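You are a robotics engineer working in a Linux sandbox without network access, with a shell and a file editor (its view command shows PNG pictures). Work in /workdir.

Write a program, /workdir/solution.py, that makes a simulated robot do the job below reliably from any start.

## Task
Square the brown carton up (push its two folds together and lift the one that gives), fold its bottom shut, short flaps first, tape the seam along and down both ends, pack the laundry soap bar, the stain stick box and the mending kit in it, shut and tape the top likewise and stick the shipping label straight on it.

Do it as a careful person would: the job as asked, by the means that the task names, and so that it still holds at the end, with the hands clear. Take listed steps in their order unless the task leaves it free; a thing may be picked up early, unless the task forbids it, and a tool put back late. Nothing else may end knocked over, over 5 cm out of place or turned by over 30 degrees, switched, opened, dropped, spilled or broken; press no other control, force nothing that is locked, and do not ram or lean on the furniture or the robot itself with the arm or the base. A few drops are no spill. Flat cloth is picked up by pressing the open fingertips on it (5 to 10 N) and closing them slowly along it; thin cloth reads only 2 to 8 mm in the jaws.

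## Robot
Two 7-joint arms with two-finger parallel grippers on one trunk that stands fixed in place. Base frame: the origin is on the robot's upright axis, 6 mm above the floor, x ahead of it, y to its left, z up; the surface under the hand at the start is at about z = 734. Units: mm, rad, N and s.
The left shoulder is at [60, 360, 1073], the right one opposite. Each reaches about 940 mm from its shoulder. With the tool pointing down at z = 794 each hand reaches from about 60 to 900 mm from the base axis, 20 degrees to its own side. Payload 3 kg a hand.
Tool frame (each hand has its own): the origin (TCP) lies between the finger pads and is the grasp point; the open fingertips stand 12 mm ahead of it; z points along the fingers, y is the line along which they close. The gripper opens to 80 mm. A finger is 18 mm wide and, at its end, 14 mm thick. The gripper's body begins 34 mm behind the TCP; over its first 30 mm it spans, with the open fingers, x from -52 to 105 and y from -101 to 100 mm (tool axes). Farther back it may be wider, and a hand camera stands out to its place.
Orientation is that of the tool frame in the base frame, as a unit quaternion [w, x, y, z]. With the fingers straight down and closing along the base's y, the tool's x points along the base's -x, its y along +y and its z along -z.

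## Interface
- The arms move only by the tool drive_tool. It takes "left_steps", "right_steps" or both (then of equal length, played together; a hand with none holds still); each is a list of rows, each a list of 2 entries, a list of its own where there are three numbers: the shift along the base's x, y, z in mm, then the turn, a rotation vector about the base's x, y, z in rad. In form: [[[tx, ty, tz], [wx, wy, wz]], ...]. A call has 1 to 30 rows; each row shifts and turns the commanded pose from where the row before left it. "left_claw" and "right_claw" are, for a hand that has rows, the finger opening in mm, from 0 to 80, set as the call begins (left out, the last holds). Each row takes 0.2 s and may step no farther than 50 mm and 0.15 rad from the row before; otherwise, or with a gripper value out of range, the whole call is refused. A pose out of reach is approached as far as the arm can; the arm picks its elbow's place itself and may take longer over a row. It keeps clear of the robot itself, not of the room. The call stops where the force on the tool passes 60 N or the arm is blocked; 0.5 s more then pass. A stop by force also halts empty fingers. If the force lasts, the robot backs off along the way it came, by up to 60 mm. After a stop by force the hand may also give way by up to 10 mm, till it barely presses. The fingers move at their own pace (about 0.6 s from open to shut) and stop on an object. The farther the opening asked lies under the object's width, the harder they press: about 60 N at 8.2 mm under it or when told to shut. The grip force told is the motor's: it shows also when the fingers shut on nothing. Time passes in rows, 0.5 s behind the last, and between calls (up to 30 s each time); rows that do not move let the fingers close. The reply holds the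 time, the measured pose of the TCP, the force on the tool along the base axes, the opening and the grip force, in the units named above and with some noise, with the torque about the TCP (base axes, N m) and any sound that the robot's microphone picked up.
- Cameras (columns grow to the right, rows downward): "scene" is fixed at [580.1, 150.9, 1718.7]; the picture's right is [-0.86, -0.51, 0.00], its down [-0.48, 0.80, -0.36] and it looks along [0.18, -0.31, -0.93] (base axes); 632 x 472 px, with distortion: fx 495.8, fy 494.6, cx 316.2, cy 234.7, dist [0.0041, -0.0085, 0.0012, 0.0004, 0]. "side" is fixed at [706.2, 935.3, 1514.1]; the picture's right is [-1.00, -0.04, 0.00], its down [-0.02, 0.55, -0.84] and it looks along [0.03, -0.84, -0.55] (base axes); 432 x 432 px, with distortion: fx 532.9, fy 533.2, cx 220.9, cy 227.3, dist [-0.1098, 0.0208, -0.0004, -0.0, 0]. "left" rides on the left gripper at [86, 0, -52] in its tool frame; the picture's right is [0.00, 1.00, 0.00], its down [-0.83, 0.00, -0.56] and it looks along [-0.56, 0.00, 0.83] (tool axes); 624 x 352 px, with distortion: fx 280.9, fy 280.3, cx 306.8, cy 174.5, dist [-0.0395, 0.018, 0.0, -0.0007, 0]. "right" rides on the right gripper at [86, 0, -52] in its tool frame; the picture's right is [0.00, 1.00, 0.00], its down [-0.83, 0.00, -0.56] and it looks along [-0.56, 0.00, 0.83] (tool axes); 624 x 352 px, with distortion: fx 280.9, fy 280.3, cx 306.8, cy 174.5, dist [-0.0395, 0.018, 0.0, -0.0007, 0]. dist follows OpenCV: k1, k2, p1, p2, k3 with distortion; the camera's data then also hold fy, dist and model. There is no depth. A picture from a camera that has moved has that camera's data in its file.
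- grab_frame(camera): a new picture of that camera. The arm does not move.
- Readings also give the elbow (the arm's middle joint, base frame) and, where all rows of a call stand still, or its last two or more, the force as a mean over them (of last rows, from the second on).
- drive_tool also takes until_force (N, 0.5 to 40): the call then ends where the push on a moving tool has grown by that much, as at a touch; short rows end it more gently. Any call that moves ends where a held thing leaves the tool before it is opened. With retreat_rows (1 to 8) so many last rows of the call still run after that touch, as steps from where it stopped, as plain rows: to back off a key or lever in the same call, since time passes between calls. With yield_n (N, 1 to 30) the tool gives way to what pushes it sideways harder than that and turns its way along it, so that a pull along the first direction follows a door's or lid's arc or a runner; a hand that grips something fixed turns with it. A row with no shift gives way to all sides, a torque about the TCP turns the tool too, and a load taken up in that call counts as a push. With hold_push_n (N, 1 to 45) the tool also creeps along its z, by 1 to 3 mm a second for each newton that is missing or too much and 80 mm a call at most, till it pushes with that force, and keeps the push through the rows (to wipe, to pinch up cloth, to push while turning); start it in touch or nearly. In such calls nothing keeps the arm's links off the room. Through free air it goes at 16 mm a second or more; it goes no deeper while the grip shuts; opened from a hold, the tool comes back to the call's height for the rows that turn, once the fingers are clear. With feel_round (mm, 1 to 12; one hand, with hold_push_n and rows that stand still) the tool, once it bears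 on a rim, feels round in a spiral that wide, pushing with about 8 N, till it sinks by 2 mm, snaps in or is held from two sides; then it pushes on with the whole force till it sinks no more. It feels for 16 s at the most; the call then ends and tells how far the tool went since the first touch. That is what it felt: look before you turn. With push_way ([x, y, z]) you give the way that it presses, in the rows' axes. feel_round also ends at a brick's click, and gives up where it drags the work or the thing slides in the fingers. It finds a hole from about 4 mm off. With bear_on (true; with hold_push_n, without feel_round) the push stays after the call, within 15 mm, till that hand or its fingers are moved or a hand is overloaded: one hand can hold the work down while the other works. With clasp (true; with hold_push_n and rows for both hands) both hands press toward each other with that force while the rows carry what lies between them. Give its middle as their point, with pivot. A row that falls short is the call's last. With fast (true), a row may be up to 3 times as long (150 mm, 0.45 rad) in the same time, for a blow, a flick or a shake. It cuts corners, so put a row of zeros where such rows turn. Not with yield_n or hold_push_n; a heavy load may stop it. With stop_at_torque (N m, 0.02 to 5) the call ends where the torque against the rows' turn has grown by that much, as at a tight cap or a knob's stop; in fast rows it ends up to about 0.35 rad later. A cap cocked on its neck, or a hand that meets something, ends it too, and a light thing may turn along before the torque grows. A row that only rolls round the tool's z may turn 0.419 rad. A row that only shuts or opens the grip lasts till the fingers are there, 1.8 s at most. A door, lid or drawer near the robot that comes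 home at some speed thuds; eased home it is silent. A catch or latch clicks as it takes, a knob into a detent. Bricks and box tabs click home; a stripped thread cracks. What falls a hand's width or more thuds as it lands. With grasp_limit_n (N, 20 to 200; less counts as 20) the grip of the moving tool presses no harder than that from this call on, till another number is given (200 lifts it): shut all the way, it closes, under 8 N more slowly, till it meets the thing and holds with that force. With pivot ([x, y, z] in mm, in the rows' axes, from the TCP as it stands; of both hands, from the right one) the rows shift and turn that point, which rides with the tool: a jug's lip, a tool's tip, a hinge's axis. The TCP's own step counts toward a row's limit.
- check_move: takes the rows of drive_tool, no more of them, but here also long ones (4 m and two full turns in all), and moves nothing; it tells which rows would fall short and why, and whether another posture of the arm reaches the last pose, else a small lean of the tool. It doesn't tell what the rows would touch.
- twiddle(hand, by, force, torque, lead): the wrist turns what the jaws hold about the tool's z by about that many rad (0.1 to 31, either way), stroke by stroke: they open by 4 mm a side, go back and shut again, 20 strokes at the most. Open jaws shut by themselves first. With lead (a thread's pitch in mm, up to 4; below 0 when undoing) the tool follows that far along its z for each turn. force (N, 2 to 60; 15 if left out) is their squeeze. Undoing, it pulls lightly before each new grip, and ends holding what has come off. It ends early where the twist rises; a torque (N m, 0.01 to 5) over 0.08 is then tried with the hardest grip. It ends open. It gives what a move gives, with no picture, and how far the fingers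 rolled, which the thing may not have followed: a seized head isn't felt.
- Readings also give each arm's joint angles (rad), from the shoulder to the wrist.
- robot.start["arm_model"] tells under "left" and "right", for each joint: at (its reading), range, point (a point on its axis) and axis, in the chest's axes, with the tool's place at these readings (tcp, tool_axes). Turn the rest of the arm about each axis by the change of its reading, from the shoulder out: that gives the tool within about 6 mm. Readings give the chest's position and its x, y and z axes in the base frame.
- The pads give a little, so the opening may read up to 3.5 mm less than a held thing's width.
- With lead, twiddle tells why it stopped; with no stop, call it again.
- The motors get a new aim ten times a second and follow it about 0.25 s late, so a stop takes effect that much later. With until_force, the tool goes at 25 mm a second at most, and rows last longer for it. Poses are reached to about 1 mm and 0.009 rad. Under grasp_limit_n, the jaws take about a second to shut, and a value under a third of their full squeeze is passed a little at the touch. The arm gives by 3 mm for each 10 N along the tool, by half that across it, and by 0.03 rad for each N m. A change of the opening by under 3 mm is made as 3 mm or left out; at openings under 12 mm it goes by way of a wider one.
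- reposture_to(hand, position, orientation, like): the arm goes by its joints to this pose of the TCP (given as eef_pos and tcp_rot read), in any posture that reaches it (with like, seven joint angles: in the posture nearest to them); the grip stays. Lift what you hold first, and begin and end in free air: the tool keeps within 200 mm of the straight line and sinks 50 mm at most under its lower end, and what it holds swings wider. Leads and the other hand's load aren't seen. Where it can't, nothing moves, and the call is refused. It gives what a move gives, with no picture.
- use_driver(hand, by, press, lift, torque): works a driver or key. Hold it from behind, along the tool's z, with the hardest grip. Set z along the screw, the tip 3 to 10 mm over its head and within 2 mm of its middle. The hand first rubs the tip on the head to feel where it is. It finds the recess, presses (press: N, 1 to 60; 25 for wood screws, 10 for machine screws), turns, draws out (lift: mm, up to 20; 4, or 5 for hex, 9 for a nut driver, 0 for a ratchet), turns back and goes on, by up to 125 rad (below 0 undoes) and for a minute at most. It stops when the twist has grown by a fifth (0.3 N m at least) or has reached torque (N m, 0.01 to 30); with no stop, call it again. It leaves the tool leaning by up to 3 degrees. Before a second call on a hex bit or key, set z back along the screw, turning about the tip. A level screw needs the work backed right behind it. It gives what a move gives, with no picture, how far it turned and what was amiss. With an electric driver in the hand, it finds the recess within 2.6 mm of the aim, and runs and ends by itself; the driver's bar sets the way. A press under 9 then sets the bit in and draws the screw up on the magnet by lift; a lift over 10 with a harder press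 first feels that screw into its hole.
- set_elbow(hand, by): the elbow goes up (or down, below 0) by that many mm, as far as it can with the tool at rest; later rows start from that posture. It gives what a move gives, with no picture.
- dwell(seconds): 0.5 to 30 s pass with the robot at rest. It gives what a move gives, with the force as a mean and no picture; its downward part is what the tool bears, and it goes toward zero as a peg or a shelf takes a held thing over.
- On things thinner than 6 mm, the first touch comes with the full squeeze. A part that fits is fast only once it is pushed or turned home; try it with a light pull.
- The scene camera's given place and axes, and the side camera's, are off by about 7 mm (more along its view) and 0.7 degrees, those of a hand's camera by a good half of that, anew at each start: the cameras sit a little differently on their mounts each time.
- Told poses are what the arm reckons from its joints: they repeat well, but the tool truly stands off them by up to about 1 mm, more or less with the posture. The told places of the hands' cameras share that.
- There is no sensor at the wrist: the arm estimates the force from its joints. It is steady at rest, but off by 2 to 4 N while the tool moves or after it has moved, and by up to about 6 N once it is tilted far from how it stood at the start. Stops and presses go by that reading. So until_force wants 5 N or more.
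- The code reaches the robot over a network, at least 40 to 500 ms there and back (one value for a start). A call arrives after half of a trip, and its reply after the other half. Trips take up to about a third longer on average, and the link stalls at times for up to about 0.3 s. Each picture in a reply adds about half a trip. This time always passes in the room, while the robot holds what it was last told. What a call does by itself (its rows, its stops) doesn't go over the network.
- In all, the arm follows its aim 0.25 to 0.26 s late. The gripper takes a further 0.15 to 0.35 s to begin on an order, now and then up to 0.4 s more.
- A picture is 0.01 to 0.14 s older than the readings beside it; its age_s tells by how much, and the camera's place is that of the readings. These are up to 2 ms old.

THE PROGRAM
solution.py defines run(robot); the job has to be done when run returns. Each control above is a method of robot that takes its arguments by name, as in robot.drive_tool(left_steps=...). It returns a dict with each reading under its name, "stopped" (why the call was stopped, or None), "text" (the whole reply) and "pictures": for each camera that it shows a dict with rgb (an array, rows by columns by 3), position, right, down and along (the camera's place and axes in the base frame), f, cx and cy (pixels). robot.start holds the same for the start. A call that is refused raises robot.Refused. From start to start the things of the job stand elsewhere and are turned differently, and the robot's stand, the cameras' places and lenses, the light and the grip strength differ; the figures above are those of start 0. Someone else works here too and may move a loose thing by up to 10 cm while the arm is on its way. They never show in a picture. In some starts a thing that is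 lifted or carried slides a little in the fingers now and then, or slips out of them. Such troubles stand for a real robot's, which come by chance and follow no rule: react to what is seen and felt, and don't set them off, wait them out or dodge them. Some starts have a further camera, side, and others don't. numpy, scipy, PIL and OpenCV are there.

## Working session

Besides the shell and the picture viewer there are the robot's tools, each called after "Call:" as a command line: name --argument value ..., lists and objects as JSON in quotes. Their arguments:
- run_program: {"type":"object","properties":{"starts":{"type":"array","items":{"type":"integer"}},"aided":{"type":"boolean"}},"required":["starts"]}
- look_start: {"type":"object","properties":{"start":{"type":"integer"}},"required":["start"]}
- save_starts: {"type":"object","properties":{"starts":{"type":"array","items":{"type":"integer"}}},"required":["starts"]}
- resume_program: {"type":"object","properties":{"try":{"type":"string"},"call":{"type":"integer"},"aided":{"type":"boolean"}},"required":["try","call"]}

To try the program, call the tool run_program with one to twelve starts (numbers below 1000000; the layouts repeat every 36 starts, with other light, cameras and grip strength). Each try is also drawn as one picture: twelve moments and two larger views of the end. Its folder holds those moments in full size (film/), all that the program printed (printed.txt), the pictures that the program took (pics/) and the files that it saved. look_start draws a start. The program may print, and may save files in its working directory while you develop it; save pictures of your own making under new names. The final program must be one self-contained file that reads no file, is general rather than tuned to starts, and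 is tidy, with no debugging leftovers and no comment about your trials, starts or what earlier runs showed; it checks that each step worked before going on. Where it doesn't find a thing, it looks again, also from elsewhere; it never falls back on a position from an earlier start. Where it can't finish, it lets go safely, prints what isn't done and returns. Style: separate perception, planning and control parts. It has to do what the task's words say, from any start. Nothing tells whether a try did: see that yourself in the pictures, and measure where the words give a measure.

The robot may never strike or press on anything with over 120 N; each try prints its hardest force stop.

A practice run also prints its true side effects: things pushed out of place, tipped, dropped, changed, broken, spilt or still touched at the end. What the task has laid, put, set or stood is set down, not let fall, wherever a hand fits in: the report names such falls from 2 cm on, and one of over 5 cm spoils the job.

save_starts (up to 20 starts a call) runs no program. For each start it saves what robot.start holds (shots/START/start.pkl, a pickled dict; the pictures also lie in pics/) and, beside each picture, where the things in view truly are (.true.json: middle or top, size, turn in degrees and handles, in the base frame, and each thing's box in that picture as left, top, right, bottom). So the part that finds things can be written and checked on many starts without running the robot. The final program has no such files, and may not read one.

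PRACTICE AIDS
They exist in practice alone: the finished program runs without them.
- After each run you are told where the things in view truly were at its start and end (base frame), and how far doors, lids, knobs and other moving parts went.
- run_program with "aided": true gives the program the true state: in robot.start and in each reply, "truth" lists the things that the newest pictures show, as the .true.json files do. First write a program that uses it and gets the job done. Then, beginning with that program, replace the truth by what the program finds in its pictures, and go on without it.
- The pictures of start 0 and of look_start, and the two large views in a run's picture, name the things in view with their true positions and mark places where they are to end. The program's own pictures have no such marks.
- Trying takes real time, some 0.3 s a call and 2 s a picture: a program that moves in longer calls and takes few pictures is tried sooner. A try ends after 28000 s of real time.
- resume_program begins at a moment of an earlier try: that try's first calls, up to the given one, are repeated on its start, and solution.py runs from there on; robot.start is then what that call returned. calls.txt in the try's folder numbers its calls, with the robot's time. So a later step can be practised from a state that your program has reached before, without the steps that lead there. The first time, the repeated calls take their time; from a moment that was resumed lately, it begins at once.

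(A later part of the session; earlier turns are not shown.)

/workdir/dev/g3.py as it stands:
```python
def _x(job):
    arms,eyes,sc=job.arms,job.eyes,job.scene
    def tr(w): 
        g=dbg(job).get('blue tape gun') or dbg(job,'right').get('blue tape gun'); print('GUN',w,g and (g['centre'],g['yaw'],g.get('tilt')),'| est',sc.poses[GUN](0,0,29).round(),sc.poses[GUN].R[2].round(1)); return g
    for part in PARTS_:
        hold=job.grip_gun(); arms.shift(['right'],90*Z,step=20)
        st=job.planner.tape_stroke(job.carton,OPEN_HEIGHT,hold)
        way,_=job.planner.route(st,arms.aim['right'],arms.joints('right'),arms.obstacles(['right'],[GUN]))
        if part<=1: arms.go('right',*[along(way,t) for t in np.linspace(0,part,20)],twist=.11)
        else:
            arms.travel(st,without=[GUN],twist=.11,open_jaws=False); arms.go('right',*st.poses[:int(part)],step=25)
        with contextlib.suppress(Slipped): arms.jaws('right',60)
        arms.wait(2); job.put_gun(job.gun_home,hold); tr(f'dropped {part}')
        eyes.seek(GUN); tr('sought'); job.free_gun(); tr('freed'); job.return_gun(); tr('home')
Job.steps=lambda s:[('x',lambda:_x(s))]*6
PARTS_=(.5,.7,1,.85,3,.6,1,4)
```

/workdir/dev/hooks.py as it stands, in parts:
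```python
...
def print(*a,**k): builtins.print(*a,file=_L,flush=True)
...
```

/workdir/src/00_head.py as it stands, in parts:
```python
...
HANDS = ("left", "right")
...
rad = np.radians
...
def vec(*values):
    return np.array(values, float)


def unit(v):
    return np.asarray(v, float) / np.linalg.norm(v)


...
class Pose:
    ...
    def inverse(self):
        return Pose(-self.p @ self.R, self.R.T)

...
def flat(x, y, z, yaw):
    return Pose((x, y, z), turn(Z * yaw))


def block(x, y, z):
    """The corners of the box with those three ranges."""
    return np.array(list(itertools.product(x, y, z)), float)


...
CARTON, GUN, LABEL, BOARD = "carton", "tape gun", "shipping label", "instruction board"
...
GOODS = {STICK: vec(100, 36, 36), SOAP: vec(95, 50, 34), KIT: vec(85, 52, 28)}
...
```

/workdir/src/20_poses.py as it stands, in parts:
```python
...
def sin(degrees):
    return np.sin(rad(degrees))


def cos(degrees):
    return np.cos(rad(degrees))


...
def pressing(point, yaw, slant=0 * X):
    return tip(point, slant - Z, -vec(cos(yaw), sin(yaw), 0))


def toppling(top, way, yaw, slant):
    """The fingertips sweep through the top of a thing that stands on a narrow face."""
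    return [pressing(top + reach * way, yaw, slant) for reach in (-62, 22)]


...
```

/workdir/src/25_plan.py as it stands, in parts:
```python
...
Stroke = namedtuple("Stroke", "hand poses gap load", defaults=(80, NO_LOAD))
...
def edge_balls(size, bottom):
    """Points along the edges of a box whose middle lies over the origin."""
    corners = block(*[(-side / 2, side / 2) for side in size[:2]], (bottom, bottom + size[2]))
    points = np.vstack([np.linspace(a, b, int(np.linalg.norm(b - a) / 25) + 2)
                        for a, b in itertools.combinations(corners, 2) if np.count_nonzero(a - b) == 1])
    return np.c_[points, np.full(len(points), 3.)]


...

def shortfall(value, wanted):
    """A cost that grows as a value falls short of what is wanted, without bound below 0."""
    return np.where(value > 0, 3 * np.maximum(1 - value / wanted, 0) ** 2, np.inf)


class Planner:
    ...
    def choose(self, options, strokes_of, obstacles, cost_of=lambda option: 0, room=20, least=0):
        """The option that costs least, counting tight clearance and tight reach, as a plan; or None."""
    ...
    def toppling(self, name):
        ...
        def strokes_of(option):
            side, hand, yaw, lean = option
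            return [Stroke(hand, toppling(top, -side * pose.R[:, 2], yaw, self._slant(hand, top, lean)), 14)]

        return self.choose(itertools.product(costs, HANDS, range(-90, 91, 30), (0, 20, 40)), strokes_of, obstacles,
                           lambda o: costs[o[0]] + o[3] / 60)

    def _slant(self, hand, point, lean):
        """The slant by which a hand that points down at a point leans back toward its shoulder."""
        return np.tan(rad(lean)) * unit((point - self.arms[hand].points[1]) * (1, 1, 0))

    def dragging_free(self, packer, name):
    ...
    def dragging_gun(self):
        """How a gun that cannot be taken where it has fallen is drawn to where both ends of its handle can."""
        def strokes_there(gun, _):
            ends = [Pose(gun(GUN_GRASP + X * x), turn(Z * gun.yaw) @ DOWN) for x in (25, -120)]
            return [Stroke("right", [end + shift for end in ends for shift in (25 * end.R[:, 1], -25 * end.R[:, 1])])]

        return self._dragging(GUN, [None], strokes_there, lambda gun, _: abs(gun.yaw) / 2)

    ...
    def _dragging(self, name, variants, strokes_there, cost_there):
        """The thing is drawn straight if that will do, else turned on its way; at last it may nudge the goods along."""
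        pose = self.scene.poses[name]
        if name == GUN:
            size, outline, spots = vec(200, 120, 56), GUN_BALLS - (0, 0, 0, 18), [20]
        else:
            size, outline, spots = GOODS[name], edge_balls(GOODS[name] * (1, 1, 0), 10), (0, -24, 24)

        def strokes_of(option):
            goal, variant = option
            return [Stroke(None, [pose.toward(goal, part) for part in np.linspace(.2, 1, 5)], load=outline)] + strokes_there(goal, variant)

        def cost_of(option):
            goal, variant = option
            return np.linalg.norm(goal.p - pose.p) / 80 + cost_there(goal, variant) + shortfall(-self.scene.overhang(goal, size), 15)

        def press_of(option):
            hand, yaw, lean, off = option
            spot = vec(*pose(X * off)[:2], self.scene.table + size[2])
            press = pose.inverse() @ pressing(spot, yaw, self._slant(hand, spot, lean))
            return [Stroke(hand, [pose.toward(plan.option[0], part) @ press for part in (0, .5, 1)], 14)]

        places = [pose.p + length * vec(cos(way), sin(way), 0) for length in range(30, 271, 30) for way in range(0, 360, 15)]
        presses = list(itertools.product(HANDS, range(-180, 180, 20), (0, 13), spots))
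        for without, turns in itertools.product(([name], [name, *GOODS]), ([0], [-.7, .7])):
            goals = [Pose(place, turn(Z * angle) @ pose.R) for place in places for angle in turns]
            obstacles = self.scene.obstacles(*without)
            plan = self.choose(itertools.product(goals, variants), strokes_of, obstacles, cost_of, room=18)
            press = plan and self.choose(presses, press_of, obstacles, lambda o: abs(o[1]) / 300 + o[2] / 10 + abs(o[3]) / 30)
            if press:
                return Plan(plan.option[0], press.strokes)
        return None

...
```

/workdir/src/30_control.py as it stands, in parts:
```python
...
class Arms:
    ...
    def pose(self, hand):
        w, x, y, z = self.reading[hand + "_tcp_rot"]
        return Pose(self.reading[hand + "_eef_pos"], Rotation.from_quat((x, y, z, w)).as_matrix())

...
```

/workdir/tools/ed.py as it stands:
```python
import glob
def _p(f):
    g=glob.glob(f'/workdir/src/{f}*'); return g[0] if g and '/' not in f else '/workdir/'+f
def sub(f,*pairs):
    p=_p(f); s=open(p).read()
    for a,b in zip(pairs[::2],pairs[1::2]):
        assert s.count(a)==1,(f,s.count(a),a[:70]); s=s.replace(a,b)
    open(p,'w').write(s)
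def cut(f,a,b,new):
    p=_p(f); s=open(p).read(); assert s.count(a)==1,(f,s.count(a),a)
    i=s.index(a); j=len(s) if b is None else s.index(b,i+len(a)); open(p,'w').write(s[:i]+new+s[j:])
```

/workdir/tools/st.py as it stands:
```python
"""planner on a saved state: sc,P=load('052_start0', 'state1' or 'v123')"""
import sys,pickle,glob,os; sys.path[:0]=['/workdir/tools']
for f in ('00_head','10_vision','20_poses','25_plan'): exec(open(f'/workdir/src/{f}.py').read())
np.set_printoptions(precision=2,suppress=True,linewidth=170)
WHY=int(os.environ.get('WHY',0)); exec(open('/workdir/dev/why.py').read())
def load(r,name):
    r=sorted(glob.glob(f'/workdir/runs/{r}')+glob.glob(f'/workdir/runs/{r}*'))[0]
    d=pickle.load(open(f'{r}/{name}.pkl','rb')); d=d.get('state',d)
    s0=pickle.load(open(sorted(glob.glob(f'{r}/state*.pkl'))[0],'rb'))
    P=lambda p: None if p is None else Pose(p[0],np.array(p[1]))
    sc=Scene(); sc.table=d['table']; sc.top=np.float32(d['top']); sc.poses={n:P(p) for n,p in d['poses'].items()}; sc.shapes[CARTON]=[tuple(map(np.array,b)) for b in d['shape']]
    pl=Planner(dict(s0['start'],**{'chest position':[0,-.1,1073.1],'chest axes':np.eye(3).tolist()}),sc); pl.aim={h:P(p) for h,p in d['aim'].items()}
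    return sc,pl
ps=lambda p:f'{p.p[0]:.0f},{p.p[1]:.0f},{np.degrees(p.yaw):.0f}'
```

Call:
resume_program --try "063_start11" --call 111 --aided true

```text
start 11: the program ran to its end; ended at 353 s after 28 calls; force stops 0; side effects: none; picture: runs/067_start11/film.png
truly, at the start (base frame, mm): brown carton middle [604.0, -43.0, 746.0], turned -86.0 degrees; laundry soap bar middle [576.0, 127.0, 761.0], turned -13.0 degrees; brown carton inside top [559.0, -46.0, 833.0], turned -86.0 degrees; stain stick box middle [504.0, 231.0, 762.0], turned 4.0 degrees; mending kit middle [605.0, 246.0, 758.0], turned 79.0 degrees; shipping label middle [716.0, 220.0, 819.0], turned -86.0 degrees; brown carton back bottom flap middle [522.0, -219.0, 756.0], turned to 0.0 degrees (shut 90.0, open 0.0); brown carton back wall middle [616.0, -213.0, 756.0], turned to 178.0 degrees (shut 90.0, open 0.0); brown carton front bottom flap middle [510.0, -50.0, 746.0], turned to 0.0 degrees (shut 90.0, open 0.0); brown carton right bottom flap middle [528.0, -254.0, 749.0], turned to -0.0 degrees (shut 90.0, open 0.0); brown carton left bottom flap middle [512.0, -14.0, 753.0], turned to 0.0 degrees (shut 90.0, open 0.0); label feeder middle [742.0, 222.0, 782.0], turned -86.0 degrees; brown carton right wall middle [618.0, -248.0, 749.0], turned to 2.0 degrees (shut 90.0, open 0.0); brown carton left wall middle [601.0, -8.0, 753.0], turned to 2.0 degrees (shut 90.0, open 0.0); brown carton back top flap middle [709.0, -206.0, 756.0], turned to 0.0 degrees (shut 90.0, open 0.0); brown carton right top flap middle [708.0, -241.0, 749.0], turned to -0.0 degrees (shut 90.0, open 0.0)
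truly, at the end (base frame, mm): brown carton middle [686.0, -184.0, 881.0], turned -3.0 degrees; laundry soap bar middle [576.0, 127.0, 761.0], turned -13.0 degrees; brown carton inside top [691.0, -98.0, 925.0], turned -3.0 degrees; stain stick box middle [504.0, 231.0, 762.0], turned 4.0 degrees; mending kit middle [605.0, 246.0, 758.0], turned 79.0 degrees; shipping label middle [716.0, 220.0, 819.0], turned -86.0 degrees; brown carton front bottom flap middle [688.0, -150.0, 957.0], turned to 53.0 degrees (shut 90.0, open 0.0); brown carton back bottom flap middle [700.0, -46.0, 957.0], turned to 53.1 degrees (shut 90.0, open 0.0); brown carton left bottom flap middle [615.0, -95.0, 927.0], turned to 90.6 degrees (shut 90.0, open 0.0); brown carton right bottom flap middle [772.0, -101.0, 927.0], turned to 90.7 degrees (shut 90.0, open 0.0); brown carton left wall middle [572.0, -91.0, 881.0], turned to 87.7 degrees (shut 90.0, open 0.0); brown carton back wall middle [702.0, -11.0, 881.0], turned to 92.3 degrees (shut 90.0, open 0.0); brown carton left top flap middle [572.0, -91.0, 791.0], turned to 0.0 degrees (shut 90.0, open 0.0); brown carton front top flap middle [686.0, -184.0, 787.0], turned to 0.4 degrees (shut 90.0, open 0.0); brown carton back top flap middle [702.0, -13.0, 787.0], turned to 1.5 degrees (shut 90.0, open 0.0); brown carton right top flap middle [815.0, -105.0, 791.0], turned to -0.0 degrees (shut 90.0, open 0.0)
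truly, parts that move: brown carton back bottom flap turns from 90 (shut) to 0 (open) degrees: 0 at the start, 0 to 53.4 on the way, 53.1 at the end; brown carton back wall turns from 90 (shut) to 0 (open) degrees: 178 at the start, 88.2 to 178 on the way, 92.3 at the end; brown carton front bottom flap turns from 90 (shut) to 0 (open) degrees: 0 at the start, 0 to 53.4 on the way, 53 at the end; brown carton right bottom flap turns from 90 (shut) to 0 (open) degrees: -0 at the start, -0 to 90.9 on the way, 90.7 at the end; brown carton left bottom flap turns from 90 (shut) to 0 (open) degrees: 0 at the start, 0 to 90.8 on the way, 90.6 at the end; brown carton right wall turns from 90 (shut) to 0 (open) degrees: 2 at the start, 2 to 2 on the way, 2 at the end; brown carton left wall turns from 90 (shut) to 0 (open) degrees: 2 at the start, 2 to 91.8 on the way, 87.7 at the end; brown carton back top flap turns from 90 (shut) to 0 (open) degrees: 0 at the start, 0 to 1.5 on the way, 1.5 at the end
FAILED step 5 call 139: Failure no way was found to shift the tape gun sim 351s real 35s
```

```bash
cd /workdir && grep "GUN\|FAIL\|!!\|toppling\|gun_flipping\|dragging_gun\|Error" $(./last)/log.txt | cut -c1-170
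```

```text
GUN dropped 0.5 ([719.0, -236.0, 772.0], -6.0, 176) | est [ 693. -432.  774.] [0. 0. 1.]
GUN sought None | est [ 718. -237.  770.] [ 0.1  0.  -1. ]
     gun_flipping -> None 
     dragging_gun -> None 
  !! Failure no way was found to shift the tape gun
FAILED step 5 call 139: Failure no way was found to shift the tape gun
    self.lay_flat(GUN)
    self.drag(GUN, self.planner.dragging_gun())
```

```bash
cd /workdir && ./py - <<'E'
from ed import *
sub('25_plan','''            hand, yaw, lean, off = option
            spot = vec(*pose(X * off)[:2], self.scene.table + size[2])
            press = pose.inverse() @ pressing(spot, yaw, self._slant(hand, spot, lean))
''','''            hand, yaw, slant, spot = option
            press = pose.inverse() @ pressing(vec(*pose(spot)[:2], self.scene.table + size[2]), yaw, slant)
''','''        presses = list(itertools.product(HANDS, range(-180, 180, 20), (0, 13), spots))''','''        presses = list(itertools.product(HANDS, range(-180, 180, 20), slants(13), spots))''',
'''            press = plan and self.choose(presses, press_of, obstacles, lambda o: abs(o[1]) / 300 + o[2] / 10 + abs(o[3]) / 30)''',
'''            press = plan and self.choose(presses, press_of, obstacles, lambda o: abs(o[1]) / 300 + 1.3 * o[2].any() + abs(o[3][0]) / 30)''',
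'''GUN_BALLS - (0, 0, 0, 18), [20]''','''GUN_BALLS - (0, 0, 0, 18), block([20], (-5, -28, 35), [0])''',
'''edge_balls(GOODS[name] * (1, 1, 0), 10), (0, -24, 24)''','''edge_balls(GOODS[name] * (1, 1, 0), 10), block((0, -24, 24), [0], [0])''',
'''            side, hand, yaw, lean = option
            return [Stroke(hand, toppling(top, -side * pose.R[:, 2], yaw, self._slant(hand, top, lean)), 14)]

        return self.choose(itertools.product(costs, HANDS, range(-90, 91, 30), (0, 20, 40)), strokes_of, obstacles,
                           lambda o: costs[o[0]] + o[3] / 60)

    def _slant(self, hand, point, lean):
        """The slant by which a hand that points down at a point leans back toward its shoulder."""
        return np.tan(rad(lean)) * unit((point - self.arms[hand].points[1]) * (1, 1, 0))
''','''            side, hand, yaw, slant = option
            return [Stroke(hand, toppling(top, -side * pose.R[:, 2], yaw, slant), 14)]

        return self.choose(itertools.product(costs, HANDS, range(-90, 91, 30), slants(20, 40)), strokes_of, obstacles,
                           lambda o: costs[o[0]] + np.linalg.norm(o[3]))
''',
'''def shortfall(value, wanted):''','''def slants(*leans):
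    """The slants of a hand that points down: none, and each of the leans toward all sides."""
    return [0 * X] + [np.tan(rad(lean)) * vec(cos(way), sin(way), 0) for lean in leans for way in range(0, 360, 45)]


def shortfall(value, wanted):''')
sub('25_plan','lambda o: abs(o[1]) / 300 + 1.3 * o[2].any() + abs(o[3][0]) / 30)','press_cost)',
'''        places = [pose.p + length''','''        def press_cost(option):
            _, yaw, slant, spot = option
            return abs(yaw) / 300 + 1.3 * slant.any() + np.linalg.norm(spot - spots[0]) / 30

        places = [pose.p + length''')
E
cat > /tmp/t.py <<'E'
from st import *
import glob,time
sc,P=load('067_start11',sorted(glob.glob('/workdir/runs/067_start11/v*.pkl'))[-1][-8:-4])
print(sc.poses[GUN].p, sc.poses[CARTON].p)
t=time.time();p=P.dragging_gun(); print(p and (p.option.p,p.option.yaw),time.time()-t)
sc.poses[CARTON]=flat(691,-98,sc.table,rad(-3))
t=time.time();p=P.dragging_gun(); print(p and (p.option.p,p.option.yaw),time.time()-t)
E
./py /tmp/t.py
```

```text
[ 715.89 -236.82  798.89] [ 693.36 -137.35  744.8 ]
(array([ 778.01, -468.64,  798.89]), np.float64(-0.11625216144176179)) 0.38298678398132324
(array([ 684.83, -352.73,  798.89]), np.float64(-0.11625216144176179)) 0.4729475975036621
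```

```bash
cd /workdir && sed -i 's/        eyes.seek(GUN); tr/        eyes.measure_standing(OPEN_HEIGHT,(50,50)); eyes.seek(GUN); tr/' dev/g3.py && ./build from=063_start11:5 last=5 extra=dev/g3.py
```

```text
resume 063_start11 call 111
```

Call:
resume_program --try "063_start11" --call 111 --aided true

```text
start 11: the program ran to its end; ended at 643 s after 173 calls; force stops 0; side effects: pc gun is still touched; picture: runs/068_start11/film.png
truly, at the start (base frame, mm): brown carton middle [604.0, -43.0, 746.0], turned -86.0 degrees; laundry soap bar middle [576.0, 127.0, 761.0], turned -13.0 degrees; brown carton inside top [559.0, -46.0, 833.0], turned -86.0 degrees; stain stick box middle [504.0, 231.0, 762.0], turned 4.0 degrees; mending kit middle [605.0, 246.0, 758.0], turned 79.0 degrees; shipping label middle [716.0, 220.0, 819.0], turned -86.0 degrees; brown carton back bottom flap middle [522.0, -219.0, 756.0], turned to 0.0 degrees (shut 90.0, open 0.0); brown carton back wall middle [616.0, -213.0, 756.0], turned to 178.0 degrees (shut 90.0, open 0.0); brown carton front bottom flap middle [510.0, -50.0, 746.0], turned to 0.0 degrees (shut 90.0, open 0.0); brown carton right bottom flap middle [528.0, -254.0, 749.0], turned to -0.0 degrees (shut 90.0, open 0.0); brown carton left bottom flap middle [512.0, -14.0, 753.0], turned to 0.0 degrees (shut 90.0, open 0.0); label feeder middle [742.0, 222.0, 782.0], turned -86.0 degrees; brown carton right wall middle [618.0, -248.0, 749.0], turned to 2.0 degrees (shut 90.0, open 0.0); brown carton left wall middle [601.0, -8.0, 753.0], turned to 2.0 degrees (shut 90.0, open 0.0); brown carton back top flap middle [709.0, -206.0, 756.0], turned to 0.0 degrees (shut 90.0, open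 0.0); brown carton right top flap middle [708.0, -241.0, 749.0], turned to -0.0 degrees (shut 90.0, open 0.0)
truly, at the end (base frame, mm): brown carton middle [705.0, -121.0, 881.0], turned 18.0 degrees; laundry soap bar middle [576.0, 127.0, 761.0], turned -13.0 degrees; brown carton inside top [678.0, -39.0, 925.0], turned 18.0 degrees; stain stick box middle [504.0, 231.0, 762.0], turned 4.0 degrees; mending kit middle [605.0, 246.0, 758.0], turned 79.0 degrees; shipping label middle [716.0, 220.0, 819.0], turned -86.0 degrees; blue tape gun middle [840.0, -261.0, 1123.0], turned -128.0 degrees; brown carton front bottom flap middle [694.0, -89.0, 958.0], turned to 52.8 degrees (shut 90.0, open 0.0); brown carton right bottom flap middle [755.0, -12.0, 927.0], turned to 90.7 degrees (shut 90.0, open 0.0); brown carton back bottom flap middle [668.0, 13.0, 957.0], turned to 52.9 degrees (shut 90.0, open 0.0); brown carton left bottom flap middle [607.0, -64.0, 927.0], turned to 90.6 degrees (shut 90.0, open 0.0); brown carton right wall middle [797.0, 0.0, 881.0], turned to 87.7 degrees (shut 90.0, open 0.0); brown carton front top flap middle [705.0, -121.0, 787.0], turned to 0.6 degrees (shut 90.0, open 0.0); leaflet middle [1040.0, -90.0, 877.0], turned -73.0 degrees; brown carton left wall middle [565.0, -76.0, 881.0], turned to 87.7 degrees (shut 90.0, open 0.0); brown carton back wall middle [657.0, 46.0, 881.0], turned to 92.3 degrees (shut 90.0, open 0.0)
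truly, parts that move: brown carton back bottom flap turns from 90 (shut) to 0 (open) degrees: 0 at the start, 0 to 53.4 on the way, 52.9 at the end; brown carton back wall turns from 90 (shut) to 0 (open) degrees: 178 at the start, 88.2 to 178 on the way, 92.3 at the end; brown carton front bottom flap turns from 90 (shut) to 0 (open) degrees: 0 at the start, 0 to 53.4 on the way, 52.8 at the end; brown carton right bottom flap turns from 90 (shut) to 0 (open) degrees: -0 at the start, -0 to 90.9 on the way, 90.7 at the end; brown carton left bottom flap turns from 90 (shut) to 0 (open) degrees: 0 at the start, 0 to 90.8 on the way, 90.6 at the end; brown carton right wall turns from 90 (shut) to 0 (open) degrees: 2 at the start, 2 to 87.7 on the way, 87.7 at the end; brown carton left wall turns from 90 (shut) to 0 (open) degrees: 2 at the start, 2 to 91.8 on the way, 87.7 at the end; brown carton back top flap turns from 90 (shut) to 0 (open) degrees: 0 at the start, 0 to 1.6 on the way, 1.6 at the end
FAILED step 5 call 284: FellShort a hand fell short of its goal sim 643s real 245s
```

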